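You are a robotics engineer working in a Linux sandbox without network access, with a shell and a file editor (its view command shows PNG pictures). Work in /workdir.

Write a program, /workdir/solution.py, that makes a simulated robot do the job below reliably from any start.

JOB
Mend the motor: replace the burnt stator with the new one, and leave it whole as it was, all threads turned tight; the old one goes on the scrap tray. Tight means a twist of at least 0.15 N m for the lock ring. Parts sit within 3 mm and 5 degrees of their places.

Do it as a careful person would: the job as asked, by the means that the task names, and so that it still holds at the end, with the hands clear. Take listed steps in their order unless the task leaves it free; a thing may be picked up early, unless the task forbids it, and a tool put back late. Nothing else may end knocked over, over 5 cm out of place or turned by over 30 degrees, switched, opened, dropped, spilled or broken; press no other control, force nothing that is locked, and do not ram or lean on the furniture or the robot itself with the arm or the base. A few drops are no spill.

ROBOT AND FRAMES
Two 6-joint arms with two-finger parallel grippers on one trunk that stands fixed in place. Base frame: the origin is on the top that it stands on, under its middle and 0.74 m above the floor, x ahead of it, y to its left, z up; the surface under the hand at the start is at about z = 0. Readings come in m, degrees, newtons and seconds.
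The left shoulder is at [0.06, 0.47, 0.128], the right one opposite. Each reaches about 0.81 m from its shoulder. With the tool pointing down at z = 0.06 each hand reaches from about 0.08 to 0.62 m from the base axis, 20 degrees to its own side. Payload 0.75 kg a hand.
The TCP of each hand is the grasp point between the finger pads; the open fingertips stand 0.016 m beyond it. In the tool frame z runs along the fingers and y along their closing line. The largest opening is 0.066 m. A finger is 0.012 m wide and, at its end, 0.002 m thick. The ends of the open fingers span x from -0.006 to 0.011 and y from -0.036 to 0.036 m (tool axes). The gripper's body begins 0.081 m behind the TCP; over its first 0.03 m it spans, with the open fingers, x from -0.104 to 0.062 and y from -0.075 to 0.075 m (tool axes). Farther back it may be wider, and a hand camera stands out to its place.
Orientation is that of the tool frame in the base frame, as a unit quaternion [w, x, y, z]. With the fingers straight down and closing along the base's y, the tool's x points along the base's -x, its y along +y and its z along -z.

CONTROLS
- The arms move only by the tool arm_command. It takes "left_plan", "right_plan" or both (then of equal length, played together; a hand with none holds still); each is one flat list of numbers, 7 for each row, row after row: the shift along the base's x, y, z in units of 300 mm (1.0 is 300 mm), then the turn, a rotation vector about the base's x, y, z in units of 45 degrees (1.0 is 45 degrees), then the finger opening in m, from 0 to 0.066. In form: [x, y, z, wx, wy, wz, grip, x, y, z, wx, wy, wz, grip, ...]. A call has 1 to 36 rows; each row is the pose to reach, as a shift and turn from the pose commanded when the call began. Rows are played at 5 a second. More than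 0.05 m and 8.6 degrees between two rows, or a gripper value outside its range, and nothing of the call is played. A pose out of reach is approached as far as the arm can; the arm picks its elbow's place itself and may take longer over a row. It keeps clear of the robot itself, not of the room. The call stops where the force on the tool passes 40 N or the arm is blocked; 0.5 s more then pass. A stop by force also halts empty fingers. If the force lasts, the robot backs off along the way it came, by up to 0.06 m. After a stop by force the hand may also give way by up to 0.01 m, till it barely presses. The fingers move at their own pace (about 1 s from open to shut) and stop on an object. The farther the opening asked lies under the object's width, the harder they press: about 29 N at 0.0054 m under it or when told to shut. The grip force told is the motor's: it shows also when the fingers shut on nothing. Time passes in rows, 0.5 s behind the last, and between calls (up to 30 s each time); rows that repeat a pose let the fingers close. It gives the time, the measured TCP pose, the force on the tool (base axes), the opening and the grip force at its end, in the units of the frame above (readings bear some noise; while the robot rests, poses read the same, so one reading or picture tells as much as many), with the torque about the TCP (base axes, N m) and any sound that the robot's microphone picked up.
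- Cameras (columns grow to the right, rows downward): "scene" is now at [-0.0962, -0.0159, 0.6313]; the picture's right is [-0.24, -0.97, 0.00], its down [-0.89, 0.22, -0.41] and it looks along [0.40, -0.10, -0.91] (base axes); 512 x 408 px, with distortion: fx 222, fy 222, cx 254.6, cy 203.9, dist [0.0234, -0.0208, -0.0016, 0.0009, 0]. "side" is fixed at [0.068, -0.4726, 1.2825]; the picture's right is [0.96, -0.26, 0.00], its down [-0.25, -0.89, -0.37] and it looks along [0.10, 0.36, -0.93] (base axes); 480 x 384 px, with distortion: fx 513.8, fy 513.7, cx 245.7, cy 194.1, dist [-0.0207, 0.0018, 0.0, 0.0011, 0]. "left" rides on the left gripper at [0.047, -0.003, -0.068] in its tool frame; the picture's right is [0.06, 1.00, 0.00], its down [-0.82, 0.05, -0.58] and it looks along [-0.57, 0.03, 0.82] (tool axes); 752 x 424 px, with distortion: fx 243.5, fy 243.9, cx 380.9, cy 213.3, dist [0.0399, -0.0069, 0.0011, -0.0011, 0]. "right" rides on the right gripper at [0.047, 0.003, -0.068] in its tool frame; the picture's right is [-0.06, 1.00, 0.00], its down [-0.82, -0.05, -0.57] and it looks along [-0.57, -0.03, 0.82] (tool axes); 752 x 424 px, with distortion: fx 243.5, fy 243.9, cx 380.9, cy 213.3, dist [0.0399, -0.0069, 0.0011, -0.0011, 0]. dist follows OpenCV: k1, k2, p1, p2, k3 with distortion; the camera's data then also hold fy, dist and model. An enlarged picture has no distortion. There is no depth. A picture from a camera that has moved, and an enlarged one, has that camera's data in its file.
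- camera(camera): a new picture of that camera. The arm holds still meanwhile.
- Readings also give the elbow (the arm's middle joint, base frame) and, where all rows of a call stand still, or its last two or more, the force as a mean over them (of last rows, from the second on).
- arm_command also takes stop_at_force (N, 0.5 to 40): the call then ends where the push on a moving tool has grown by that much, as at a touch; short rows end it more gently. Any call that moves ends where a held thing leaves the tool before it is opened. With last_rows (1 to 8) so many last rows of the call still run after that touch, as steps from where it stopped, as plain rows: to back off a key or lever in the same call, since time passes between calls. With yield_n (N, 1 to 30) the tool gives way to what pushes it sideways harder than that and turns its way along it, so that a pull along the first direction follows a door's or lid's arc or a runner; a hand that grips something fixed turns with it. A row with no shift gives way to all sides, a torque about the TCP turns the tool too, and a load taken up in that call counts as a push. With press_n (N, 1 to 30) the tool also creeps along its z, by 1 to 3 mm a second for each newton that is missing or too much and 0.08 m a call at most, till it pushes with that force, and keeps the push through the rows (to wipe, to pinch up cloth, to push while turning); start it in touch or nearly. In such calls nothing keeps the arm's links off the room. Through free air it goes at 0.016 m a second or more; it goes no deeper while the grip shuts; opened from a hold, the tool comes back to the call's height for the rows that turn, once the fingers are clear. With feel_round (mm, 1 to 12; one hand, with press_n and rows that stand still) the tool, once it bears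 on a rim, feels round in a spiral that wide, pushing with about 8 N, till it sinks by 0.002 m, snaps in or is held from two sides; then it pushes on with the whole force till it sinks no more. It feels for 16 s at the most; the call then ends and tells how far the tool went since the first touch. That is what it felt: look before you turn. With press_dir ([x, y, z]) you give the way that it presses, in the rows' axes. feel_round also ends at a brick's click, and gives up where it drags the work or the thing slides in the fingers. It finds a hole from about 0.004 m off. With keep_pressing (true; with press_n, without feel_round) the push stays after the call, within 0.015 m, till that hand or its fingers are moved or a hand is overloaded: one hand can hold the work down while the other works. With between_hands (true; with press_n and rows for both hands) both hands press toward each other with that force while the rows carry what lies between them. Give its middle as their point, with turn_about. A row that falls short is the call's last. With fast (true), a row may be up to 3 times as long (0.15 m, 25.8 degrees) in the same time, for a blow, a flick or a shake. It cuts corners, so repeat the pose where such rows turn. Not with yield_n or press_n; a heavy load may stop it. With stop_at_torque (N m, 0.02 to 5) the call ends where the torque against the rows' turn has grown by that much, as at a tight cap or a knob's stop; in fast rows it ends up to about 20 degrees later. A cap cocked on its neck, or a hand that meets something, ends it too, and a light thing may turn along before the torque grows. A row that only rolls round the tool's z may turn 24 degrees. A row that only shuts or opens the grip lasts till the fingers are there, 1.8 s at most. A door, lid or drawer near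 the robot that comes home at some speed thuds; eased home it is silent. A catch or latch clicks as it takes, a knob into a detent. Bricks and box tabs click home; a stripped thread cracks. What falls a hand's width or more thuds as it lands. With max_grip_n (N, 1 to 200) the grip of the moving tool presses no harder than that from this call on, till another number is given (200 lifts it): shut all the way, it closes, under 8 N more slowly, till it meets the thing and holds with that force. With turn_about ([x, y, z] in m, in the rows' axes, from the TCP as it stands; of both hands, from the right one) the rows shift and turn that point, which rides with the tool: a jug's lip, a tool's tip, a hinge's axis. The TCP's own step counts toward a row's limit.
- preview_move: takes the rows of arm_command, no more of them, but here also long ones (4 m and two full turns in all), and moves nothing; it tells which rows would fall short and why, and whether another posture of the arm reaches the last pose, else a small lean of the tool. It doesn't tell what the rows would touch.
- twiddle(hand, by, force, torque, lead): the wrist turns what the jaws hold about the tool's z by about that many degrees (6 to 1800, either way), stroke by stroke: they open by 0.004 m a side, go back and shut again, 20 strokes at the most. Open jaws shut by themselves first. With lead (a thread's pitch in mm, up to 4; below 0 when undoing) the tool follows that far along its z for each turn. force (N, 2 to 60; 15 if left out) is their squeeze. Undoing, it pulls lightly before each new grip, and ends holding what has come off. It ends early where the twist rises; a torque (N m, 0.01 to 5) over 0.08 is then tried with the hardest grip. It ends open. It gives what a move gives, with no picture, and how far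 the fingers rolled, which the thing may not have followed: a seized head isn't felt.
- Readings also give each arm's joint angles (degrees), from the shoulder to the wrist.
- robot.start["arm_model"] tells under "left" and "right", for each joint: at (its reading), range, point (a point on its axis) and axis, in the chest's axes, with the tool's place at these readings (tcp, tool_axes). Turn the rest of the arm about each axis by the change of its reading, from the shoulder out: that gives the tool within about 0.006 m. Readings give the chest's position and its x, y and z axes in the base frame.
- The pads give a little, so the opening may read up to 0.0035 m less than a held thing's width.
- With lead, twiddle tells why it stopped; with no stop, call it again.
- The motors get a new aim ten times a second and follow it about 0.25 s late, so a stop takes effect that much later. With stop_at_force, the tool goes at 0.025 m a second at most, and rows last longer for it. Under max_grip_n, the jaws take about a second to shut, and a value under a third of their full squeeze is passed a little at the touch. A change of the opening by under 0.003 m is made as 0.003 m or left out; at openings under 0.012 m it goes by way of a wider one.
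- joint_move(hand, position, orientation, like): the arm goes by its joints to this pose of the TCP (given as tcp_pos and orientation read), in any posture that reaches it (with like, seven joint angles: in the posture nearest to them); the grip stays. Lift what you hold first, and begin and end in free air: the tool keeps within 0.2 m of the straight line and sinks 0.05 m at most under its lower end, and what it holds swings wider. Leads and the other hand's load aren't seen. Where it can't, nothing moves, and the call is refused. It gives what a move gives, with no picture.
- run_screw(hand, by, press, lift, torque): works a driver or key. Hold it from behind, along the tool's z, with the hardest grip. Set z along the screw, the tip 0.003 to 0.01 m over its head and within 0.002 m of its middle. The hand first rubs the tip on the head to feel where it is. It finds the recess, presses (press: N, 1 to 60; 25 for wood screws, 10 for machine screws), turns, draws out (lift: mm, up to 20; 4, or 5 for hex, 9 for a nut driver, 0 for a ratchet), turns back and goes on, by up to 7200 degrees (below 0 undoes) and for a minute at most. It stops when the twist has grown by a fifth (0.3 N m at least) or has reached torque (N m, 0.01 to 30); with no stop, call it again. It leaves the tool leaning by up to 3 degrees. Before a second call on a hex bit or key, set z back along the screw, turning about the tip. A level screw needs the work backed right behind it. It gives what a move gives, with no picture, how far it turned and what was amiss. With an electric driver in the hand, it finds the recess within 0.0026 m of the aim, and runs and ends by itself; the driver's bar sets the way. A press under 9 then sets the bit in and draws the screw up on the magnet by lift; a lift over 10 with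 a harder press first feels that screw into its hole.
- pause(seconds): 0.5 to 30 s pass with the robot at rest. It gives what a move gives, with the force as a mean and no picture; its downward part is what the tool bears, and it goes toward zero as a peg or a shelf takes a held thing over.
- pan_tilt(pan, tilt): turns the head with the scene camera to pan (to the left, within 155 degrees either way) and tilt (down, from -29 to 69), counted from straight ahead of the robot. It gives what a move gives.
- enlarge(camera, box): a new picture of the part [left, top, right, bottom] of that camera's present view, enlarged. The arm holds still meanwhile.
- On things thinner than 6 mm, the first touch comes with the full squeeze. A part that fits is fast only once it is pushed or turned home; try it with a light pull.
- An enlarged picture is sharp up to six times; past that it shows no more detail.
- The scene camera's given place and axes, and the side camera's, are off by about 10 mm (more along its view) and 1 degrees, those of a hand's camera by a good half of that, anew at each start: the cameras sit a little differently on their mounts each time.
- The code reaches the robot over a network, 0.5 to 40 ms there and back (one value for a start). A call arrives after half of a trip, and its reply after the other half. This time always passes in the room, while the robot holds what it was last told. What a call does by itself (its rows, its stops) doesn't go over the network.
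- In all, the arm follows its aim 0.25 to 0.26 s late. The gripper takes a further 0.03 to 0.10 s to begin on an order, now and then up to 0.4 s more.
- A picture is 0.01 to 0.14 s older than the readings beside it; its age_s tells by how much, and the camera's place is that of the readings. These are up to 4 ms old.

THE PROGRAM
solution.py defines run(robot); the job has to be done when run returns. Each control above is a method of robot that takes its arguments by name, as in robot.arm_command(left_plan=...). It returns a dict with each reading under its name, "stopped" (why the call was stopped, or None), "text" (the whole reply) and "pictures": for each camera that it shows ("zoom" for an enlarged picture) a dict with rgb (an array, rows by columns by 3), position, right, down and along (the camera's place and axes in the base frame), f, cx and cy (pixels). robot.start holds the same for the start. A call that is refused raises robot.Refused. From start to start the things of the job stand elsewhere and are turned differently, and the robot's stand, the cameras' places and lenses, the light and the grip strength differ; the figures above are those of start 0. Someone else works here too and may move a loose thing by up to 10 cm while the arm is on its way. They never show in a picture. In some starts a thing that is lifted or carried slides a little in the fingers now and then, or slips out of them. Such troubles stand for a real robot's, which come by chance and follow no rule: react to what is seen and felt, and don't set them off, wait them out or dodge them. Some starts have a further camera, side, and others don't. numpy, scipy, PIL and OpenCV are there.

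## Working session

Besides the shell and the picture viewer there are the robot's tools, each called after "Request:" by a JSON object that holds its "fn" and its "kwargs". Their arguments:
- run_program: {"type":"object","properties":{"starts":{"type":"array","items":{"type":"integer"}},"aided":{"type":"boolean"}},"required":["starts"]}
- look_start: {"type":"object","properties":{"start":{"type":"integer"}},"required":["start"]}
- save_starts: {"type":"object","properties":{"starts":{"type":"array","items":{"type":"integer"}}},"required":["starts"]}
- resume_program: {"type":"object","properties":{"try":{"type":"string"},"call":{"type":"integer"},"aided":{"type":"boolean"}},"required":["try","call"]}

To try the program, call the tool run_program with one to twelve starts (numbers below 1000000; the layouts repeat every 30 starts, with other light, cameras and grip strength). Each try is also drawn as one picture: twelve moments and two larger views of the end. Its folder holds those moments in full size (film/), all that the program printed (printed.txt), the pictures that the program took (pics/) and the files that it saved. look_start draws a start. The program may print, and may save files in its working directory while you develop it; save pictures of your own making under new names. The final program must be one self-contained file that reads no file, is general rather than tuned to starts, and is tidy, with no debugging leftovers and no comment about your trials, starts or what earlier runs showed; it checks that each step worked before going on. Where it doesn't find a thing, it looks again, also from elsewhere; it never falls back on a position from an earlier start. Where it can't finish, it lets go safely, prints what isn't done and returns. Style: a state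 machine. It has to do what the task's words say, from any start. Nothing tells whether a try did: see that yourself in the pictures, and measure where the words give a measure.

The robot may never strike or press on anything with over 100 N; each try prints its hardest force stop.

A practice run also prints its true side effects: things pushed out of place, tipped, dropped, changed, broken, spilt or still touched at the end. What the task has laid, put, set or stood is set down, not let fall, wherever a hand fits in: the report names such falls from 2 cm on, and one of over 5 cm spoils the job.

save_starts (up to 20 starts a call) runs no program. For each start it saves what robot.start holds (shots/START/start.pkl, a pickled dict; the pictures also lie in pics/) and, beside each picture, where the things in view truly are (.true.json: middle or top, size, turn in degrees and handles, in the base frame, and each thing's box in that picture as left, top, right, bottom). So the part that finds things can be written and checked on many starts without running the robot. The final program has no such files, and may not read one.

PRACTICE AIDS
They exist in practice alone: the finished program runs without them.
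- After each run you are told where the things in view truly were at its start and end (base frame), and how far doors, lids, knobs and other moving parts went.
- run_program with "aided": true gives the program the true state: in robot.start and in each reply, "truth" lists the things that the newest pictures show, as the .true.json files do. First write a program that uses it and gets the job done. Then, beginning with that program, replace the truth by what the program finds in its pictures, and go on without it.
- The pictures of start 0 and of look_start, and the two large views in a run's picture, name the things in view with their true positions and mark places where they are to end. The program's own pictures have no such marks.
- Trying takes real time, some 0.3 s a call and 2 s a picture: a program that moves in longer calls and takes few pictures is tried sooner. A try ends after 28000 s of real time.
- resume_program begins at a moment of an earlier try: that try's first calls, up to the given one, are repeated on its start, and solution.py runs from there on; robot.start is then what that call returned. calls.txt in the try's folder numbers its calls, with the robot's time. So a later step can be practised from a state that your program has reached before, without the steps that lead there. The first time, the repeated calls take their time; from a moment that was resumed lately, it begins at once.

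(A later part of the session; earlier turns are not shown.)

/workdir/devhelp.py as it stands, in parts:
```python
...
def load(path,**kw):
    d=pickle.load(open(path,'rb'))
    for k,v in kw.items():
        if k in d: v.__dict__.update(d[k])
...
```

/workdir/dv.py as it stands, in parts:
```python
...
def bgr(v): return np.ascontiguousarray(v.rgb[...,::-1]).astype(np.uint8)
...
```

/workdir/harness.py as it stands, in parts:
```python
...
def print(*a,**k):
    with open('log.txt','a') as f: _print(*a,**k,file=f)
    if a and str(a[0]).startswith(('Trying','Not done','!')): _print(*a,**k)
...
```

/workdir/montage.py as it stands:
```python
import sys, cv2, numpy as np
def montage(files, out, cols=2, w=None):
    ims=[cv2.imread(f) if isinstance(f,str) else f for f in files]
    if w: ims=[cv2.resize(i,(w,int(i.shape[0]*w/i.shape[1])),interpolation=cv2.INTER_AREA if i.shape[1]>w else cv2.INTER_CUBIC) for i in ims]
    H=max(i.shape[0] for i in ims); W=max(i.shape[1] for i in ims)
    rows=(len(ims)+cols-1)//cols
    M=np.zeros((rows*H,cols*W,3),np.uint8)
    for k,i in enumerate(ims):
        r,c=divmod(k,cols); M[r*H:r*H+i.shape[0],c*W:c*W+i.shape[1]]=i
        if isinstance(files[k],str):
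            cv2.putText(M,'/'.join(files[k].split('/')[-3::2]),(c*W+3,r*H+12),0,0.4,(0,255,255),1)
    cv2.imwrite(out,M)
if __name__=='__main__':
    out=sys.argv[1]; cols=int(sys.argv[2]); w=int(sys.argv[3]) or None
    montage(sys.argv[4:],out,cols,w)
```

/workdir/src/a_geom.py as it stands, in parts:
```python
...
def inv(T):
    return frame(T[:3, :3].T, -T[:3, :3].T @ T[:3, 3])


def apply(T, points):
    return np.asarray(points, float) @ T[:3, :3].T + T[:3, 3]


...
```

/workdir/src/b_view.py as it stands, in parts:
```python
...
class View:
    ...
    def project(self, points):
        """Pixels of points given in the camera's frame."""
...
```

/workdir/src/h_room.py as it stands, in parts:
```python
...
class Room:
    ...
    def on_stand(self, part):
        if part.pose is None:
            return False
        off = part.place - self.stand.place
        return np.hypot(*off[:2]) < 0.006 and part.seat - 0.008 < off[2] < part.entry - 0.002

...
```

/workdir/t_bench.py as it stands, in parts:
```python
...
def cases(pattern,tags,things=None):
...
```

```bash
cd /workdir && cat src/c_fit.py src/e_kin.py; cat harness.py dev.sh build.sh
```

```text
# ---------------------------------------------------------------- fitting a model's edges to pictures

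class Edges:
    """Points on a model's edges: place, direction, the way to the inside, and the inside's colour.

    The colour "any" takes an edge of any colours; "wire" is the middle line of a wire of some radius.
    """

    def __init__(self, points=(), along=(), inward=(), colour="", name=""):
        self.points = np.asarray(points, float).reshape(-1, 3)
        self.along = np.broadcast_to(np.asarray(along, float).reshape(-1, 3), self.points.shape)
        self.inward = np.broadcast_to(np.asarray(inward, float).reshape(-1, 3), self.points.shape)
        self.colour = np.full(len(self.points), colour, "U10")
        self.name = np.full(len(self.points), name, "U12")
        self.radius = np.zeros(len(self.points))

    def __len__(self):
        return len(self.points)

    def __add__(self, other):
        both = Edges()
        both.__dict__ = {k: np.concatenate([v, other.__dict__[k]]) for k, v in self.__dict__.items()}
        return both

    def __getitem__(self, keep):
        part = Edges()
        part.__dict__ = {k: v[keep] for k, v in self.__dict__.items()}
        return part

    def moved(self, T):
        new = self[:]
        new.points, new.along, new.inward = apply(T, self.points), self.along @ T[:3, :3].T, self.inward @ T[:3, :3].T
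        return new

    def seen(self, view, T):
        """Pixels of the points and the picture's normals there, which point to the inside."""
        at = view.project(apply(T, self.points))
        tangent = unit(view.project(apply(T, self.points + 1e-4 * self.along)) - at)
        normal = tangent[:, ::-1] * (1, -1)
        side = ((view.project(apply(T, self.points + 1e-4 * self.inward)) - at) * normal).sum(1)
        return at, normal * np.where(side < 0, -1, 1)[:, None]


def line(a, b, inward, colour, count=10, name=""):
    a, b = np.asarray(a, float), np.asarray(b, float)
    return Edges(a + (np.arange(count)[:, None] + 0.5) / count * (b - a), unit(b - a), inward, colour, name)


def circle(radius, z, colour, count=36, middle=(0, 0), name="", inward=None):
    angle = (np.arange(count) + 0.5) * 2 * np.pi / count
    out = np.stack([np.cos(angle), np.sin(angle), 0 * angle], 1)
    return Edges(radius * out + (middle[0], middle[1], z), np.cross(EZ, out), -out if inward is None else inward,
                 colour, name)


def wire(edges, radius):
    edges.radius[:] = radius
    return edges


def outline(eye, radius, low, high, colour, count=36, middle=(0, 0), name="", bevel=0.0):
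    """The silhouette of an upright cylinder as seen from the eye."""
    foot = np.array([middle[0], middle[1], 0.0])
    off = (eye - foot) * (1, 1, 0)
    edges = Edges()
    for z, sign in ((high, 1), (low, -1)):
        rim = circle(radius - bevel, z - sign * bevel, colour, count, middle, name)
        sight = unit(eye - rim.points)
        normal = unit(np.cross(rim.along, sight))
        normal *= np.sign((normal * (sign * EZ - rim.inward)).sum(1))[:, None]
        faces_eye = (-rim.inward * sight).sum(1) > 0
        rim.points = rim.points + bevel * normal
        edges += rim[faces_eye != ((eye[2] - z) * sign > 0)]
    if np.linalg.norm(off) > 1.05 * radius:
        half = np.degrees(np.arccos(radius / np.linalg.norm(off)))
        for sign in (1, -1):
            out = toward(heading(off) + sign * half)
            steps = max(2, int(count * (high - low) / (8 * radius)))
            edges += line(foot + radius * out + (low + bevel) * EZ, foot + radius * out + (high - bevel) * EZ,
                          -out, colour, steps, name)
    return edges


def behind(eye, points, solids):
    """Which points are hidden from the eye. Solids: (x, y, radius, low, high) or (lowest corner, highest corner)."""
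    hidden = np.zeros(len(points), bool)
    way = eye - points
    way[np.abs(way) < 1e-9] = 1e-9
    start = 0.0012 / np.linalg.norm(way, axis=1)
    for solid in solids:
        if len(solid) == 2:
            ends = (np.asarray(solid, float)[:, None] - points) / way
            enter, leave = ends.min(0).max(1), ends.max(0).min(1)
        else:
            x, y, radius, low, high = solid
            ends = (np.array([[low], [high]]) - points[:, 2]) / way[:, 2]
            off = points[:, :2] - (x, y)
            a, b = (way[:, :2] ** 2).sum(1), (off * way[:, :2]).sum(1)
            root = np.sqrt(np.maximum(b * b - a * ((off ** 2).sum(1) - radius ** 2), 0))
            enter, leave = np.maximum(ends.min(0), (-b - root) / a), np.minimum(ends.max(0), (root - b) / a)
        hidden |= np.minimum(leave, 1) > np.maximum(enter, start) + 1e-6
    return hidden


def profile(view, image, at, normal, offsets):
    """The picture along each point's normal, smoothed a little along the edge."""
    spots, side = at[:, None] + offsets[..., None] * normal[:, None], normal[:, None, ::-1] * (1, -1)
    return sum(view.sample(image, spots + k * side) for k in (-1.5, 0, 1.5)) / 3


def edge_response(view, colour, at, normal, offsets):
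    """How much the picture, at offsets along each point's normal, looks like an edge with that colour inside."""
    image = view.map(colour.lstrip("-"))
    change = profile(view, image, at, normal, offsets + 1) - profile(view, image, at, normal, offsets - 1)
    return np.linalg.norm(change, axis=2) if colour == "any" else -change if colour[0] == "-" else change


def find_edges(view, edges, T, reach):
    """For each point: the pixel where the nearest clear edge was found, the normal, and how clear it is."""
    at, normal = edges.seen(view, T)
    offsets = np.arange(-np.ceil(reach), np.ceil(reach) + 0.1, 0.5)
    response, wires = np.zeros((len(edges), len(offsets))), edges.colour == "wire"
    for colour in np.unique(edges.colour[~wires]):
        these = edges.colour == colour
        response[these] = edge_response(view, colour, at[these], normal[these], offsets)
    if wires.any():
        half = np.maximum(edges.radius * view.focal[0] / apply(T, edges.points)[:, 2], 1.3)[wires, None]
        sides = [edge_response(view, "any", at[wires], normal[wires], offsets + k * half) for k in (-1, 1)]
        response[wires] = np.sqrt(sides[0] * sides[1])
    peak = (response[:, 1:-1] >= response[:, :-2]) & (response[:, 1:-1] > response[:, 2:])
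    merit = np.sqrt(np.maximum(response[:, 1:-1], 0)) * peak * np.exp(-0.5 * (offsets[1:-1] / reach) ** 2)
    best = merit.argmax(1) + 1
    clear = np.clip((response[np.arange(len(edges)), best] - 0.03) / 0.07, 0, 1) * (merit.max(1) > 0)
    at = at + offsets[best, None] * normal
    return at + (edge_middle(view, at, normal) * ~wires)[:, None] * normal, normal, clear


def edge_middle(view, at, normal):
    """How far along the normal the raw colour is half way from one side's to the other's."""
    steps = np.arange(-3, 3.1, 0.5)
    colours = profile(view, view.rgb, at, normal, steps)
    change = colours[:, -3:].mean(1) - colours[:, :3].mean(1)
    slope = np.maximum(((colours[:, 2:] - colours[:, :-2]) * change[:, None]).sum(2), 0) ** 2 + 1e-6
    return (slope * steps[1:-1]).sum(1) / slope.sum(1)


def nudge(T, step):
    return T @ frame(rot(step[3:]), step[:3])


def in_sight(view, edges, T, covered):
    points = apply(T, edges.points)
    pixels = view.project(points)
    keep = view.inside(pixels, 4) & (points[:, 2] > 0.02)
    return edges[keep & ~covered(points) if covered else keep]


class Fit:
    """A model's pose in the camera's frame, with its covariance and the share of its edges that agree."""

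    def __init__(self, pose, covariance, names, agree):
        self.pose, self.covariance, self.names, self.agree = pose, covariance, names, agree

    def share(self, *names):
        these = np.isin(self.names, names) if names else np.ones(len(self.names), bool)
        return float(self.agree[these].mean()) if these.sum() >= 6 else 0.0

    def doubt(self, point=(0, 0, 0)):
        """Standard deviation, in the worst direction, of where a point of the model is."""
        J = np.hstack([np.eye(3), np.cross(point, np.eye(3))])
        return float(np.sqrt(np.linalg.eigvalsh(J @ self.covariance @ J.T)[-1]))


def refine(views, model, guess, slack, reaches, covered=None, prior=None):
    """Moves a model (a function of the eye's place) from a guess onto its edges in views from one camera place.

    slack: how far the prior pose may be off along and about the model's axes (m, degrees).
    reaches: how far to search in each round, as an angle in thousandths of a radian.
    """
    prior, T = guess if prior is None else prior, guess
    stiffness = 1 / np.concatenate([slack[:3], np.radians(slack[3:])]) ** 2
    normal_matrix, names, agree = np.diag(stiffness), np.zeros(0, "U12"), np.zeros(0)
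    for reach in reaches:
        edges, found = model(inv(T)[:3, 3]), []
        for view in views:
            part = in_sight(view, edges, T, covered)
            if len(part):
                pixels = float(np.clip(reach * 0.001 * view.focal[0], 2.5, 60))
                found.append((view, part, pixels) + find_edges(view, part, T, pixels))
        if not found:
            break

        def misses(pose):
            return np.concatenate([((view.project(apply(pose, part.points)) - at) * normal).sum(1)
                                   for view, part, _, at, normal, _ in found])

        clear = np.concatenate([item[5] for item in found])
        limit = np.concatenate([np.full(len(item[1]), item[2]) for item in found])
        trust = np.concatenate([np.where((item[1].colour == "any") & (reach > 7), 0.05, 1) for item in found])
        for narrowing in (1.0, 0.7, 0.5, 0.35):
            miss = misses(T)
            J = np.stack([(misses(nudge(T, 1e-5 * e)) - miss) / 1e-5 for e in np.eye(6)], 1)
            weight = trust * clear / (1 + (miss / np.maximum(0.5 * limit * narrowing, 0.7)) ** 2) ** 2
            away = inv(prior) @ T
            normal_matrix = J.T @ (J * weight[:, None]) + np.diag(stiffness)
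            pull = J.T @ (weight * miss) + stiffness * np.concatenate([away[:3, 3], rotvec(away)])
            T = nudge(T, -np.linalg.solve(normal_matrix, pull))
        names = np.concatenate([item[1].name for item in found])
        agree = (clear > 0.3) & (np.abs(misses(T)) < 1.5)
    return Fit(T, np.linalg.inv(normal_matrix), names, agree)


def best_shift(view, model, T, span, covered=None):
    """Slides a model across the picture by up to span (an angle in radians); gives the best pose and its score."""
    edges = in_sight(view, model(inv(T)[:3, 3]), T, covered)
    if len(edges) < 8:
        return T, 0.0
    at, normal = edges.seen(view, T)
    size = span * view.focal[0]
    shrink = max(1.0, size / 30)
    grid = np.stack(np.meshgrid(*[np.arange(-size, size + 1, shrink)] * 2), -1).reshape(-1, 2)
    score = np.zeros(len(grid))
    for colour in np.unique(edges.colour):
        if colour in ("any", "wire"):
            continue
        these = edges.colour == colour
        image = cv2.GaussianBlur(view.map(colour.lstrip("-")), (0, 0), shrink) * (-1 if colour[0] == "-" else 1)
        spots, across = at[these] + grid[:, None], 2 * shrink * normal[these]
        score += np.clip(view.sample(image, spots + across) - view.sample(image, spots - across), -0.1, 0.3).sum(1)
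    middle = apply(T, edges.points).mean(0)
    target = view.rays(view.project(middle) + grid[score.argmax()]) * middle[2]
    return shift(*(target - middle)) @ T, float(score.max() / len(edges))


# ---------------------------------------------------------------- an arm's kinematics

WRIST = np.array([0.0, 0.0, -0.2])


class Chain:
    """The six turning joints of an arm, in the base frame; angles in radians."""

    JOINTS = [0, 1, 3, 4, 5, 6]

    def __init__(self, model, chest):
        def rows(key):
            return np.array(model[key], float)[self.JOINTS]

        self.home, self.range = np.radians(rows("at")), np.radians(rows("range"))
        self.points, self.axes = apply(chest, rows("point")), unit(rows("axis")) @ chest[:3, :3].T
        u, _, vt = np.linalg.svd(np.array(model["tool_axes"], float).T)
        self.tool = chest @ frame(u @ vt, model["tcp"])
        self.shoulder = self.points[1]

    def forward(self, joints):
        """The tool's pose, and its shift and turn for a unit turn of each joint."""
        T, points, axes = np.eye(4), np.zeros((6, 3)), np.zeros((6, 3))
        for i, R in enumerate(rot(self.axes * (joints - self.home)[:, None])):
            points[i], axes[i] = apply(T, self.points[i]), T[:3, :3] @ self.axes[i]
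            T = T @ frame(R, self.points[i] - R @ self.points[i])
        T = T @ self.tool
        return T, np.vstack([np.cross(axes, T[:3, 3] - points).T, axes.T])

    def pose(self, joints):
        return self.forward(joints)[0]

    def solve(self, target, joints):
        """Joint angles near the given ones for a pose, and by how far (m) they miss it."""
        joints, scale = np.array(joints, float), np.array([1, 1, 1, 0.2, 0.2, 0.2])
        for _ in range(60):
            T, J = self.forward(joints)
            miss = difference(target, T) * scale
            if np.linalg.norm(miss) < 1e-6:
                break
            J = J * scale[:, None]
            step = np.linalg.solve(J.T @ J + (1e-6 + 0.02 * miss @ miss) * np.eye(6), J.T @ miss)
            joints = np.clip(joints + step / max(1, np.abs(step).max() / 0.4), *self.range.T)
        return joints, float(np.linalg.norm(miss))


def difference(a, b):
    """Shift and turn, in the base frame's axes, that take pose b to pose a."""
    return np.concatenate([a[:3, 3] - b[:3, 3], rotvec(a[:3, :3] @ b[:3, :3].T)])



# ================= development harness
import pickle, io, time, glob, os, traceback
np.set_printoptions(precision=4, suppress=True, linewidth=200)
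_print=print
def print(*a,**k):
    with open('log.txt','a') as f: _print(*a,**k,file=f)
    if a and str(a[0]).startswith(('Trying','Not done','!')): _print(*a,**k)
H=dict(robot=None,calls=0,truth={},fits=[])
class Counting:
    def __init__(s,robot): s.r=robot; s.start=robot.start; s.Refused=robot.Refused
    def __getattr__(s,name):
        def f(**kw):
            H['calls']+=1; r=getattr(s.r,name)(**kw)
            if isinstance(r.get('truth'),list):
                for t in r['truth']:
                    if 'centre' in t: H['truth'][t['name']]=t
            if 'time' in r: H['t']=r['time']
            for l in r.get('text','').split('\n'):
                if l.startswith(('heard','stopped')) or 'out of reach' in l: print(f"      [{H['calls']}] {l[:200]} {r.get('heard')!r}")
            return r
        return f
class Pk(pickle.Pickler):
    def persistent_id(s,o):
        if o is H['robot']: return 'robot'
        if isinstance(o,type) and globals().get(o.__name__) is o: return o.__name__
class Unpk(pickle.Unpickler):
    def persistent_load(s,p): return H['robot'] if p=='robot' else globals()[p]
def keep(job,tag):
    tr=job.trouble; job.trouble=None
    Pk(open(f"job_{H['calls']}_{tag}.pkl",'wb')).dump((job,tr and (str(tr),getattr(tr,'thing',None)))); job.trouble=tr
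def mm(v): return (np.asarray(v)*1000).round(1)
def brief(a):
    T=a.pose(); s=f"{a.name[0]} tip={mm(a.tip())} roll={a.roll(T):.0f} lean={np.degrees(rotvec(turn(EZ,-yaw_of(T))@T@inv(DOWN)))[:2].round(1)} F={a.force} w={a.opening}"
    if a.held: s+=f' part={mm(a.held.place)} lean {lean(a.held.pose):.1f} yaw {a.held.yaw:.1f}'
    return s
def spy(cls,name,after,before=None):
    orig=getattr(cls,name)
    def f(*a,**k):
        pre=before(*a,**k) if before else None
        H['fits']=[] if cls is Sight and (name!='hold' or len(a)<3) else H['fits']
        r=orig(*a,**k); s=after(pre,r,*a,**k)
        if s: print(f"  [{H['calls']}] {name}: {s}")
        return r
    setattr(cls,name,f)
_refine=refine
def refine(views,model,*a,**k):
    f=_refine(views,model,*a,**k); H['fits'].append(f); H['views']=views; return f
def shares(): return f"{max([f.share() for f in H['fits'][-3:]],default=0):.2f}/{len(H['fits'])}"
REC=[]
def rec(tag,eye,thing,pre):
    if H.get('record') and 'views' in H:
        REC.append(dict(tag=tag,call=H['calls'],hand=eye.name,thing=type(thing).__name__,pre=pre,pose=thing.pose,cam=eye.camera(),tic=getattr(eye,'tool_in_camera',None),opening=getattr(eye,'opening',0),
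            room={type(t).__name__:t.pose for t in H['job'].room.things()}))
        pickle.dump(REC,open('rec.pkl','wb'))
def th(t): return f'{t.name} '+('-' if t.pose is None else f'{mm(t.place)} yaw {t.yaw:.1f}')
def cp(t): return None if t.pose is None else t.pose.copy()
def mv(p,t): return '' if p is None else f'moved {mm(t.place-p[:3,3])}'
spy(Sight,'search',lambda p,r,s,eye,v,t,*a,**k:(rec('search',eye,t,p),f'{eye.name} {bool(r)} {shares()} {th(t)} {mv(p,t)}')[1],lambda s,eye,v,t,*a,**k:cp(t))
spy(Sight,'locate',lambda p,r,s,a,t,*x:(rec('locate',a,t,p),f'{r} {shares()} {th(t)} {mv(p,t)}')[1],lambda s,a,t,*x:cp(t))
spy(Sight,'fingers',lambda p,r,s,a:f'{a.name} {r.share():.2f} {mm(difference(r.pose,p)[:3])}',lambda s,a:a.tool_in_camera)
spy(Sight,'stand',lambda p,r,s,a,*x:(rec('stand',a,s.room.stand,p),f"{[f for f in H['fits'] if 'plate' in f.names or 'socket' in f.names][-1].share():.2f}/{len(H['fits'])} corr {mm(difference(a.pose(),p)[:3])} {np.degrees(difference(a.pose(),p)[3:]).round(1)} {th(s.room.stand)}")[1],lambda s,a,*x:a.pose())
spy(Sight,'hold',lambda p,r,s,a,*x:None if x and len(x[0])<2 and H['fits'][-1].share()>.7 else (rec('hold',a,a.held,p),f"{H['fits'][-1].share():.2f} {mm(difference(a.hold,p)[:3])} {np.degrees(difference(a.hold,p)[3:]).round(1)} {brief(a)}")[1],lambda s,a,*x:a.hold)
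spy(Worker,'fly',lambda p,r,s,a,g:f'miss {mm(a.miss(g)[:3])} '+brief(a))
spy(Worker,'grip',lambda p,r,s,a,part,side,tilt:f'tilt {tilt} hold {mm(apply(a.hold,part.grip*EZ)-TIP)} '+brief(a))
spy(Worker,'release',lambda p,r,s,a,h:p,lambda s,a,h:brief(a))
def trace(a): H['trace'].append(f"{a.held.place[2]*1000:.1f}:{a.force[2]:.0f}" if a.held else '')
_play=Arm.play
def play(a,*x,**k):
    r=_play(a,*x,**k)
    if H.get('mode')=='feel' and a.held: H['trace'].append(f"{a.held.place[2]*1000:.1f}:{a.force[2]:.0f}")
    if H.get('mode')=='settle': H['trace'].append(f"\n       miss {mm(a.miss(*H['target'])[:3])} lag {np.degrees(a.aim-a.joints).round(2)} moved {np.degrees(a.joints-a.before).round(2)} slack {np.degrees(a.slack).round(2)} F={a.force}")
    if H.get('mode')=='enter' and a.held: e=mm(a.held.place-H['job'].room.stand.place-a.held.entry*EZ); H['trace'].append(f"({e[0]},{e[1]},{e[2]}){a.force[2]:.0f}")
    return r
Arm.play=play
def begin(m):
    def f(*a,**k): H['mode']=m; H['trace']=[]
    return f
def end(p,r,*a,**k): H['mode']=None; return f'{r} '+' '.join(H['trace'])
def bs(a,target,point=TIP,**k): H['mode']='settle'; H['target']=(target,point); H['trace']=[f'miss {mm(a.miss(target,point)[:3])}']
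def es(p,r,a,*x,**k):
    H['mode']=None; m=a.miss(*H['target'])
    return None if r or np.linalg.norm(m[:3])<(H.get('settle') or .003) else ' '.join(H['trace'])
spy(Arm,'settle',es,bs)
spy(Arm,'feel',end,begin('feel')); spy(Worker,'enter',end,begin('enter'))
_twist=Worker.twist
def twist(s,a,start,angles,l):
    r=_twist(s,a,start,angles,l); print(f"{angles[-1]:.0f}:{a.torque[2]:.2f}/{r*1000:.1f}",end=' '); return r
Worker.twist=twist
def run(robot):
    R=H['robot']=Counting(robot); H['record']=True
    if RESUME:
        job,tr=Unpk(open(glob.glob(f'/workdir/runs/{RESUME[0]}/job_{RESUME[1]}_*.pkl')[0],'rb')).load(); H['calls']=RESUME[1]
        for a in job.arms: a.snapped=False
        if tr: job.trouble=Lost(tr[1]) if tr[1] else Trouble(tr[0])
    else: job=Job(R)
    H['job']=job; t0=time.time()
    if 'custom' in globals(): return custom(job)
    while job.state is not State.END and job.state.name!=STOP and job.attempts<MAXTRY:
        print(f"== {job.state.name} call {H['calls']} t={H.get('t')} real {time.time()-t0:.0f}s cpu {time.process_time():.0f}s"); job.advance(); keep(job,job.state.name)
    print(f"!== {job.state.name} call {H['calls']} t={H.get('t')} real {time.time()-t0:.0f}s cpu {time.process_time():.0f}s")
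    for t in job.room.things(): print('  believed',th(t))
#!/bin/bash
# usage: dev.sh STOP MAXTRY [RUN CALL] [extra files]
cd /workdir; R=None; [ -n "$3" ] && [ "$3" != "-" ] && R="('$3',$4)"
(cat src/*.py harness.py "${@:5}"; echo "STOP='$1'; MAXTRY=$2; RESUME=$R") > solution.py; python3 -m py_compile solution.py
#!/bin/bash
cd /workdir; cat src/*.py "$@" > solution.py; python3 -m py_compile solution.py
```

```bash
cd /workdir && cat t_bench.py dv.py montage.py | head -120; grep -h "locate.*burnt" runs/03[24]*/log.txt | head -40
```

```text
from dv import *
import time, collections
class FakeArm(Arm):
    def __init__(s,l,vs): s.l,s.vs,s.name=l,vs,l['hand']
    def camera(s): return s.l['cam']
    def cover(s): return finger_cover(s.l['tic'],s.l['opening']) if s.l['tic'] is not None else Stencil()
    def closer(s,v,p): return s.vs
    def look(s): return s.vs[0]
def cases(pattern,tags,things=None):
    for run in sorted(glob.glob(pattern)):
        fs=sorted(glob.glob(run+'/pics/*.png'))
        for l in recs(run):
            if l['tag'] in tags and l['hand']!='scene' and (not things or l['thing'] in things) and l['pre'] is not None:
                f=l['files']
                if l['tag']=='search' and len(f)>1: f=[f[0],fs[fs.index(f[0])+1]]
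                room=roomof(l); th=next(t for t in room.things() if type(t).__name__==l['thing']); th.pose=l['pre'].copy()
                yield run,l,[loadview(x) for x in f],room,th
if __name__=='__main__':
    out=collections.defaultdict(list); ims=[]
    for run,l,vs,room,th in cases(sys.argv[1],sys.argv[2].split(','),sys.argv[3:]):
        arm=FakeArm(l,vs); S=Sight(room); got=[]; note=S.note; S.note=lambda e,v,t,f:(got.append(f),note(e,v,t,f)); t0=time.time(); on=th in room.parts and room.on_stand(th); hid=S.hidden(arm,th)
        r=S.search(arm,vs[0],th,th.place,(.13,.13),1) if l['tag']=='search' else S.locate(arm,th,vs)
        sh=got[0].share() if got else 0; z=(l['cam']@got[0].pose)[2,3]*1000 if got else np.nan
        out[l['tag'],l['thing'],'stand' if on else 'table'].append(f"{sh:.2f}/{z:.1f}"+(f"<{run[-7:]}:{l['call']}>" if sh<.7 else ''))
        if sh<.7: ims.append(showfit(vs[-1],th.model,got[0].pose if got else inv(l['cam'])@th.pose,hid))
    for k,v in sorted(out.items()): print(*k,' '.join(v))
    if ims: montage(ims[:12],'v/a.png',3,500)
import json, pickle, glob, sys, os
import numpy as np, cv2
np.set_printoptions(precision=4, suppress=True, linewidth=170)
for f in sorted(glob.glob('/workdir/src/*.py')):
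    exec(compile(open(f).read(),f,'exec'))
from montage import montage
def loadpic(path):
    d=json.load(open(path[:-4]+'.json')); d['rgb']=cv2.imread(path)[...,::-1].copy(); return d
def loadview(path): return View(loadpic(path))
def quatT(p,q): return frame(Rotation.from_quat([q[1],q[2],q[3],q[0]]).as_matrix(),p)
def bgr(v): return np.ascontiguousarray(v.rgb[...,::-1]).astype(np.uint8)
def crop(v,box,k=4,grid=10):
    x0,y0,x1,y1=box; im=cv2.resize(bgr(v)[y0:y1,x0:x1],None,fx=k,fy=k,interpolation=cv2.INTER_CUBIC)
    for x in range(-(-x0//grid)*grid,x1,grid): cv2.putText(im,str(x),(int((x-x0+.5)*k),10),0,0.3,(0,0,255)); cv2.line(im,(int((x-x0+.5)*k),0),(int((x-x0+.5)*k),5),(0,0,255))
    for y in range(-(-y0//grid)*grid,y1,grid): cv2.putText(im,str(y),(6,int((y-y0+.5)*k)),0,0.3,(0,0,255)); cv2.line(im,(0,int((y-y0+.5)*k)),(5,int((y-y0+.5)*k)),(0,0,255))
    return im
def overlay(view, edges, T, im=None, k=1, col=(255,0,255), covered=None):
    if im is None: im=cv2.resize(bgr(view),None,fx=k,fy=k,interpolation=cv2.INTER_CUBIC)
    edges=in_sight(view,edges,T,covered)
    if len(edges):
        for p in view.project(apply(T,edges.points)):
            cv2.circle(im,tuple(int(round(((x+.5)*k-.5)*8)) for x in p),10,col,-1,cv2.LINE_AA,3)
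    return im
from scipy.optimize import least_squares
def bundle(obs, make, p0, free, rounds=(5,3,3), verbose=True):
    """obs: list of dict(views,T,cov); make(p)->model(eye)."""
    p=dict(p0)
    for reach in rounds:
        data=[]
        for o in obs:
            eye=inv(o['T'])[:3,3]; mk=o.get('make',make)
            e=mk(p)(eye); e.idx=np.arange(len(e))
            for v in o['views']:
                part=in_sight(v,e,o['T'],o.get('cov'))
                if len(part)==0: continue
                at,n,cl=find_edges(v,part,o['T'],max(2.5,reach*.001*v.focal[0]))
                data.append((o,eye,v,part.idx,at,n,cl,len(e),part.name))
        def res(pp,Ts):
            out=[]
            for o,eye,v,idx,at,n,cl,N,_ in data:
                e=o.get('make',make)(pp)(eye)
                if len(e)!=N: out.append(None); continue
                out.append(((v.project(apply(Ts[id(o)],e.points[idx]))-at)*n).sum(1))
            return out
        Ts={id(o):o['T'] for o in obs}
        r0=res(p,Ts); off=np.cumsum([0]+[len(r) for r in r0]); J=np.zeros((off[-1],len(free)+6*len(obs)))
        for k,name in enumerate(free):
            pp=dict(p); pp[name]+=1e-7
            for i,r in enumerate(res(pp,Ts)):
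                if r is not None: J[off[i]:off[i+1],k]=(r-r0[i])/1e-7
        oi={id(o):i for i,o in enumerate(obs)}
        for k in range(6):
            for i,r in enumerate(res(p,{a:nudge(T,1e-6*np.eye(6)[k]) for a,T in Ts.items()})):
                J[off[i]:off[i+1],len(free)+6*oi[id(data[i][0])]+k]=(r-r0[i])/1e-6
        r=np.concatenate(r0); cl=np.concatenate([d[6] for d in data]); x=np.zeros(J.shape[1])
        reg=np.r_[np.full(len(free),1/.003**2),np.concatenate([1/np.array(o.get('sig',[.02]*3+[.1]*3))**2 for o in obs])]
        for s in (3,2,1.2,.8,.8):
            w=cl/(1+((r+J@x)/s)**2)**2
            H=J.T@(J*w[:,None])+np.diag(reg); x=-np.linalg.solve(H,J.T@(w*r))
        for k,name in enumerate(free): p[name]+=x[k]
        for i,o in enumerate(obs): o['T']=nudge(o['T'],x[len(free)+6*i:][:6])
    sd=np.sqrt(np.diag(np.linalg.inv(H))); rr=r+J@x; names=np.concatenate([d[8] for d in data])
    if verbose:
        print({n:f'{p[n]*1000:.2f}+-{sd[k]*1000:.2f}' for k,n in enumerate(free)})
        print({str(n):(round(float(((np.abs(rr)<1.5)&(cl>.3))[names==n].mean()),2),round(float(np.median(np.abs(rr[names==n]))),2)) for n in np.unique(names)})
    return p
def loadlog(run):
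    L=pickle.load(open(run+'/log.pkl','rb')); fs=[f for f in sorted(glob.glob(run+'/pics/*.png')) if '/000_' not in f]
    assert len(fs)==len(L),(len(fs),len(L))
    for l,f in zip(L,fs): l['view']=loadview(f); l['file']=f
    return L
def loadrec(run):
    L=pickle.load(open(run+'/rec.pkl','rb'))
    for l in L:
        vs=[]
        for d in l['views']:
            v=View.__new__(View); v.__dict__=dict(d); v.rgb=d['rgb'].astype(np.float32); v.height,v.width=v.rgb.shape[:2]; v.maps={}; vs.append(v)
        l['views']=vs
    return L
class _U(pickle.Unpickler):
    def persistent_load(s,p): return None if p=='robot' else globals()[p]
def loadjob(run,tag='*'): return _U(open(sorted(glob.glob(f'{run}/job_{tag}*.pkl'))[0],'rb')).load()[0]
def truth(i): return {t['name']:t for t in json.load(open(f'shots/{i%30}/pics/000_scene.true.json'))['things'] if 'centre' in t}
def recs(run):
    L=pickle.load(open(run+'/rec.pkl','rb')); fs=[f for f in sorted(glob.glob(run+'/pics/*.png'),key=lambda f:int(f.split('/')[-1].split('_')[0])) if '/000_' not in f]
    cs=[(int(l.split()[0]),l.split()[3]) for l in open(run+'/calls.txt') if l[0].isdigit() and l.split()[3] in ('camera','enlarge')]
    cs=cs[-len(fs):]
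    for l in L:
        k=max(i for i,(c,_) in enumerate(cs) if c<=l['call']); j=k
        while cs[j][1]!='camera': j-=1
        l['files']=[fs[j]]+([fs[k]] if k>j else [])
    return L
def roomof(l):
  [185] locate: True 0.69/7 burnt stator [224.   14.4  63.1] yaw -43.4 moved [0.  0.  0.9]
  [208] locate: True 0.98/1 burnt stator [ 336.8 -282.7    6.5] yaw -120.2 moved [ 0.   0.1 -0.3]
  [191] locate: True 0.48/7 burnt stator [217.2 -76.5  62.6] yaw 16.2 moved [0.  0.  0.4]
  [216] locate: True 0.90/1 burnt stator [ 285.7 -333.4    4.6] yaw 44.7 moved [-0.1 -0.1 -0.2]
  [187] locate: True 0.66/7 burnt stator [270.   71.1  61.5] yaw 13.8 moved [ 0.   0.  -0.7]
  [211] locate: True 0.96/1 burnt stator [ 314.8 -212.7    6.4] yaw -30.0 moved [-0.5  0.5  0.1]
  [198] locate: True 0.62/7 burnt stator [237.2  28.9  56.3] yaw -2.3 moved [ 0.   0.  -5.9]
  [181] locate: True 0.60/7 burnt stator [285.4 -10.3  57.9] yaw 39.5 moved [ 0.   0.  -4.3]
  [209] locate: True 0.99/1 burnt stator [ 287.  -270.2    4.3] yaw -0.4 moved [ 0.  -0.1 -0.8]
  [188] locate: True 0.21/7 burnt stator [190.5  54.   62.9] yaw -19.5 moved [0.  0.  0.7]
  [218] locate: True 0.91/1 burnt stator [ 203.9 -188.5    3.8] yaw -44.7 moved [-0.1 -0.6 -0.4]
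  [183] locate: True 0.65/7 burnt stator [320.5 -64.1  63.3] yaw -11.7 moved [0.  0.  1.1]
  [207] locate: True 0.96/1 burnt stator [ 303.3 -318.7    4.3] yaw -44.8 moved [ 1.3 -1.4 -1.4]
  [183] locate: True 0.65/7 burnt stator [280.6  68.5  53.8] yaw -31.1 moved [-0.3 -0.8 -8.4]
  [213] locate: True 0.98/1 burnt stator [ 387.3 -232.     4. ] yaw -74.3 moved [-0.5 -0.6 -3.7]
  [195] locate: False 0.39/7 burnt stator [194.8   5.   62.2] yaw -4.2 moved [0. 0. 0.]
  [224] locate: True 0.91/1 burnt stator [ 221.9 -199.8    4.5] yaw -60.2 moved [ 0.2 -0.5 -0.2]
  [205] locate: True 0.62/7 burnt stator [200.4  -6.5  62.6] yaw 6.5 moved [0.  0.  0.4]
  [234] locate: True 0.98/1 burnt stator [ 276.7 -267.     3.9] yaw -15.4 moved [ 0.1 -0.3 -0.6]
  [179] locate: False 0.32/7 burnt stator [196.4 -48.6  62.2] yaw -13.7 moved [0. 0. 0.]
  [203] locate: True 0.83/1 burnt stator [ 229.1 -335.4    6.8] yaw 30.4 moved [ 0.2 -0.4  0.3]
  [182] locate: True 0.65/7 burnt stator [199.6 -85.3  62.2] yaw -9.0 moved [0. 0. 0.]
  [206] locate: True 0.99/1 burnt stator [ 262.1 -288.8    5.1] yaw 0.1 moved [-0.  -0.3  0.2]
  [187] locate: True 0.59/7 burnt stator [195.5  40.8  57.1] yaw 8.5 moved [ 0.   0.  -5.1]
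  [212] locate: True 0.98/1 burnt stator [ 318.1 -200.6    6.1] yaw -75.3 moved [-0.5 -0.  -1.4]
  [177] locate: True 0.58/7 burnt stator [238.1 -39.8  57.4] yaw -24.3 moved [ 0.   0.  -4.8]
  [205] locate: True 0.94/1 burnt stator [ 357.4 -347.3    5.5] yaw -44.9 moved [ 0.1  0.1 -1.8]
  [178] locate: True 0.52/7 burnt stator [214.4 -69.9  62.2] yaw -12.9 moved [0. 0. 0.]
```

```bash
cd /workdir && sed -n '/== SCRAP_STATOR/,$p' runs/034_start9/log.txt | cut -c1-220 | head -50; ls runs/034_start9/*.pkl runs/034_start10/*.pkl; python3 - <<'E'
import pickle,numpy as np
s=pickle.load(open('shots/0/start.pkl','rb'));print(s['arm_model']['left']['range'],s['arm_model']['left']['at'],s['arm_model']['right']['range'])
E
```

```text
== SCRAP_STATOR call 170 t=257.6 real 423s cpu 19s
  [173] fly: miss [-2.8 -1.7  2.6] r tip=[217.2 -68.2 114.6] roll=8 lean=[-1.4  1.1] F=[-2.  -6.2 -0.9] w=0.0659
  [174] stand: 0.92/2 corr [-0.1 -2.3  0. ] [ 0.3  0.3 -0. ] thrust stand [214.4 -69.9   0. ] yaw -12.9
  [178] stand: 0.86/2 corr [-0.  -0.  -0.5] [-0.1  0.   0.1] thrust stand [214.4 -69.9   0. ] yaw -12.9
  [178] locate: True 0.52/7 burnt stator [214.4 -69.9  62.2] yaw -12.9 moved [0. 0. 0.]
  [180] grip: tilt 0 hold [-0.4  0.7 -0.9] r tip=[215.  -70.5  66.3] roll=9 lean=[ 0.2 -0.3] F=[0.8 0.5 5.2] w=0.0296 part=[214.4 -69.9  62.2] lean 0.0 yaw -12.9
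      [181] stopped in row 10 (right hand): the held thing left the tool; the commanded pose is now the measured one None
Trying to put the burnt stator on the scrap tray: the right arm was stopped: stopped in row 10 (right hand): the held thing left the tool; the commanded pose is now the measured one.
== RECOVER call 181 t=277.1 real 446s cpu 24s
  [187] fly: miss [-2.5 -1.5 -6.2] r tip=[ 372.6 -468.5  256.2] roll=-1 lean=[-0.3 -0.3] F=[-5.   0.8 -3.6] w=0.0351
  [193] search: scene False 0.27/24 burnt stator [214.3 -69.8  93.7] yaw -13.0 moved [0. 0. 0.]
  [199] search: scene False 0.35/24 burnt stator [214.3 -69.8  93.7] yaw -13.0 moved [0. 0. 0.]
  [205] search: scene False 0.31/24 burnt stator [214.3 -69.8  93.7] yaw -13.0 moved [0. 0. 0.]
  [208] fly: miss [-1.8 -0.8 -0.2] r tip=[216.2 -69.  200.2] roll=0 lean=[-0.3 -0.2] F=[2.5 6.1 2.5] w=0.0659
  [211] search: right False 0.32/12 burnt stator [214.3 -69.8  93.7] yaw -13.0 moved [0. 0. 0.]
  [214] fly: miss [-0.6 -1.6 -4.2] r tip=[ 370.7 -468.4  254.2] roll=-1 lean=[-0.3 -0.3] F=[ 4.8 -0.3  3.1] w=0.0659
      [215] left hand out of reach, approached as far as the arm can: row 21 (row 21: the arm would meet the robot's body; short by 0.014 m and 3.0 degrees) None
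Trying to get back to a safe pose: the left arm was stopped: left hand out of reach, approached as far as the arm can.
== RECOVER call 215 t=323.0 real 512s cpu 32s
== SCRAP_STATOR call 218 t=326.4 real 516s cpu 33s
  [221] fly: miss [1.2 2.7 0.1] l tip=[368.9 467.3 249.9] roll=0 lean=[ 0.  -0.3] F=[-5.  -0.9 -3.8] w=0.0659
  [224] fly: miss [-1.7  0.2  1.9] r tip=[216.1 -70.  146.8] roll=8 lean=[-0.2  0.4] F=[3.2 7.9 0.9] w=0.0659
  [227] search: right False 0.21/12 burnt stator [214.3 -69.8  93.7] yaw -13.0 moved [0. 0. 0.]
Trying to put the burnt stator on the scrap tray: the burnt stator isn't seen where it was expected.
== RECOVER call 227 t=346.3 real 546s cpu 37s
  [232] fly: miss [-2.3 -1.6 -5.4] r tip=[ 372.4 -468.4  255.4] roll=-0 lean=[-0.3 -0.6] F=[5.  0.4 2.2] w=0.0659
  [238] search: scene False 0.27/24 burnt stator [214.3 -69.8  93.7] yaw -13.0 moved [0. 0. 0.]
  [244] search: scene False 0.34/24 burnt stator [214.3 -69.8  93.7] yaw -13.0 moved [0. 0. 0.]
  [250] search: scene False 0.45/24 burnt stator [214.3 -69.8  93.7] yaw -13.0 moved [0. 0. 0.]
  [253] fly: miss [-1.6  0.5  1.2] r tip=[215.9 -70.4 198.8] roll=-0 lean=[0.1 0.3] F=[ 1.3  2.  -0.5] w=0.0659
  [256] search: right False 0.30/12 burnt stator [214.3 -69.8  93.7] yaw -13.0 moved [0. 0. 0.]
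  [259] fly: miss [-0.5 -2.2 -3.9] r tip=[ 370.6 -467.8  253.9] roll=-1 lean=[-0.4 -0.6] F=[5.5 0.3 2.6] w=0.0659
      [260] left hand out of reach, approached as far as the arm can: row 21 (row 21: the arm would meet the robot's body; short by 0.016 m and 3.0 degrees) None
Trying to get back to a safe pose: the left arm was stopped: left hand out of reach, approached as far as the arm can.
!== RECOVER call 260 t=388.9 real 610s cpu 46s
  believed thrust stand [214.4 -69.9   0. ] yaw -12.9
  believed scrap tray [ 243.7 -296.2    0. ] yaw -33.4
  believed spares tray [249.4 208.3   0. ] yaw 0.0
  believed leaflet [390. -80.   0.] yaw 3.0
  believed wire guard [ 419.9 -488.3    0.8] yaw -47.6
  believed rotor [ 132.4 -201.    -1.2] yaw -165.6
  believed lock ring [ 301.2 -202.     1.3] yaw -4.3
  believed burnt stator [214.3 -69.8  93.7] yaw -13.0
  believed new stator [249.4 208.3   0. ] yaw -2.8
runs/034_start10/job_15_GUARD_OFF.pkl
runs/034_start10/job_184_SCRAP_STATOR.pkl
runs/034_start10/job_203_RECOVER.pkl
runs/034_start10/job_281_RECOVER.pkl
runs/034_start10/job_284_SCRAP_STATOR.pkl
runs/034_start10/job_292_RECOVER.pkl
runs/034_start10/job_369_RECOVER.pkl
runs/034_start10/job_51_ROTOR_OFF.pkl
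runs/034_start10/job_86_RING_OFF.pkl
runs/034_start10/rec.pkl
runs/034_start9/job_15_GUARD_OFF.pkl
runs/034_start9/job_170_SCRAP_STATOR.pkl
runs/034_start9/job_181_RECOVER.pkl
runs/034_start9/job_215_RECOVER.pkl
runs/034_start9/job_218_SCRAP_STATOR.pkl
runs/034_start9/job_227_RECOVER.pkl
runs/034_start9/job_260_RECOVER.pkl
runs/034_start9/job_46_ROTOR_OFF.pkl
runs/034_start9/job_76_RING_OFF.pkl
runs/034_start9/rec.pkl
[[-175.0, 175.0], [-104.0, 70.0], [0.0, 0.0], [2.0, 178.0], [-175.0, 175.0], [-105.0, 126.0], [-175.0, 175.0]] [50.5, 9.12, 0.0, 74.59, -0.02, 97.57, 50.21] [[-175.0, 175.0], [-104.0, 70.0], [0.0, 0.0], [2.0, 178.0], [-175.0, 175.0], [-105.0, 126.0], [-175.0, 175.0]]
```

```bash
cd /workdir && cat > t_x.py <<'E'
from t_bench import *
ims=[]
for run,l,vs,room,th in cases('runs/034*',['locate'],['OldStator']):
    if room.on_stand(th) and len(ims)<6:
        T=inv(l['cam'])@th.pose; v=vs[-1]; c=v.project(apply(T,[0,0,.007])).astype(int); r=int(v.focal[0]*.032/T[2,3])
        im=bgr(v); im=np.clip(255*(im/255.)**.6,0,255).astype(np.uint8); im=cv2.copyMakeBorder(im,r,r,r,r,0)[c[1]:c[1]+2*r,c[0]:c[0]+2*r]; ims.append(im)
montage(ims,'v/a.png',3,420)
E
python3 t_x.py; cat montage.py; grep -n "def showfit" -A8 dv.py
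```

```text
import sys, cv2, numpy as np
def montage(files, out, cols=2, w=None):
    ims=[cv2.imread(f) if isinstance(f,str) else f for f in files]
    if w: ims=[cv2.resize(i,(w,int(i.shape[0]*w/i.shape[1])),interpolation=cv2.INTER_AREA if i.shape[1]>w else cv2.INTER_CUBIC) for i in ims]
    H=max(i.shape[0] for i in ims); W=max(i.shape[1] for i in ims)
    rows=(len(ims)+cols-1)//cols
    M=np.zeros((rows*H,cols*W,3),np.uint8)
    for k,i in enumerate(ims):
        r,c=divmod(k,cols); M[r*H:r*H+i.shape[0],c*W:c*W+i.shape[1]]=i
        if isinstance(files[k],str):
            cv2.putText(M,'/'.join(files[k].split('/')[-3::2]),(c*W+3,r*H+12),0,0.4,(0,255,255),1)
    cv2.imwrite(out,M)
if __name__=='__main__':
    out=sys.argv[1]; cols=int(sys.argv[2]); w=int(sys.argv[3]) or None
    montage(sys.argv[4:],out,cols,w)
97:def showfit(view,model,T,covered,im=None):
98-    e=in_sight(view,model(inv(T)[:3,3]),T,covered); im=bgr(view) if im is None else im
99-    if not len(e): return im
100-    at,n,cl=find_edges(view,e,T,2.5); p=view.project(apply(T,e.points)); ok=(cl>.3)&(abs(((p-at)*n).sum(1))<1.5)
101-    for q,o in zip(p,ok): cv2.circle(im,tuple(int(round(x*8)) for x in q),10,(0,255,0) if o else (255,0,255),-1,cv2.LINE_AA,3)
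102-    return im
```

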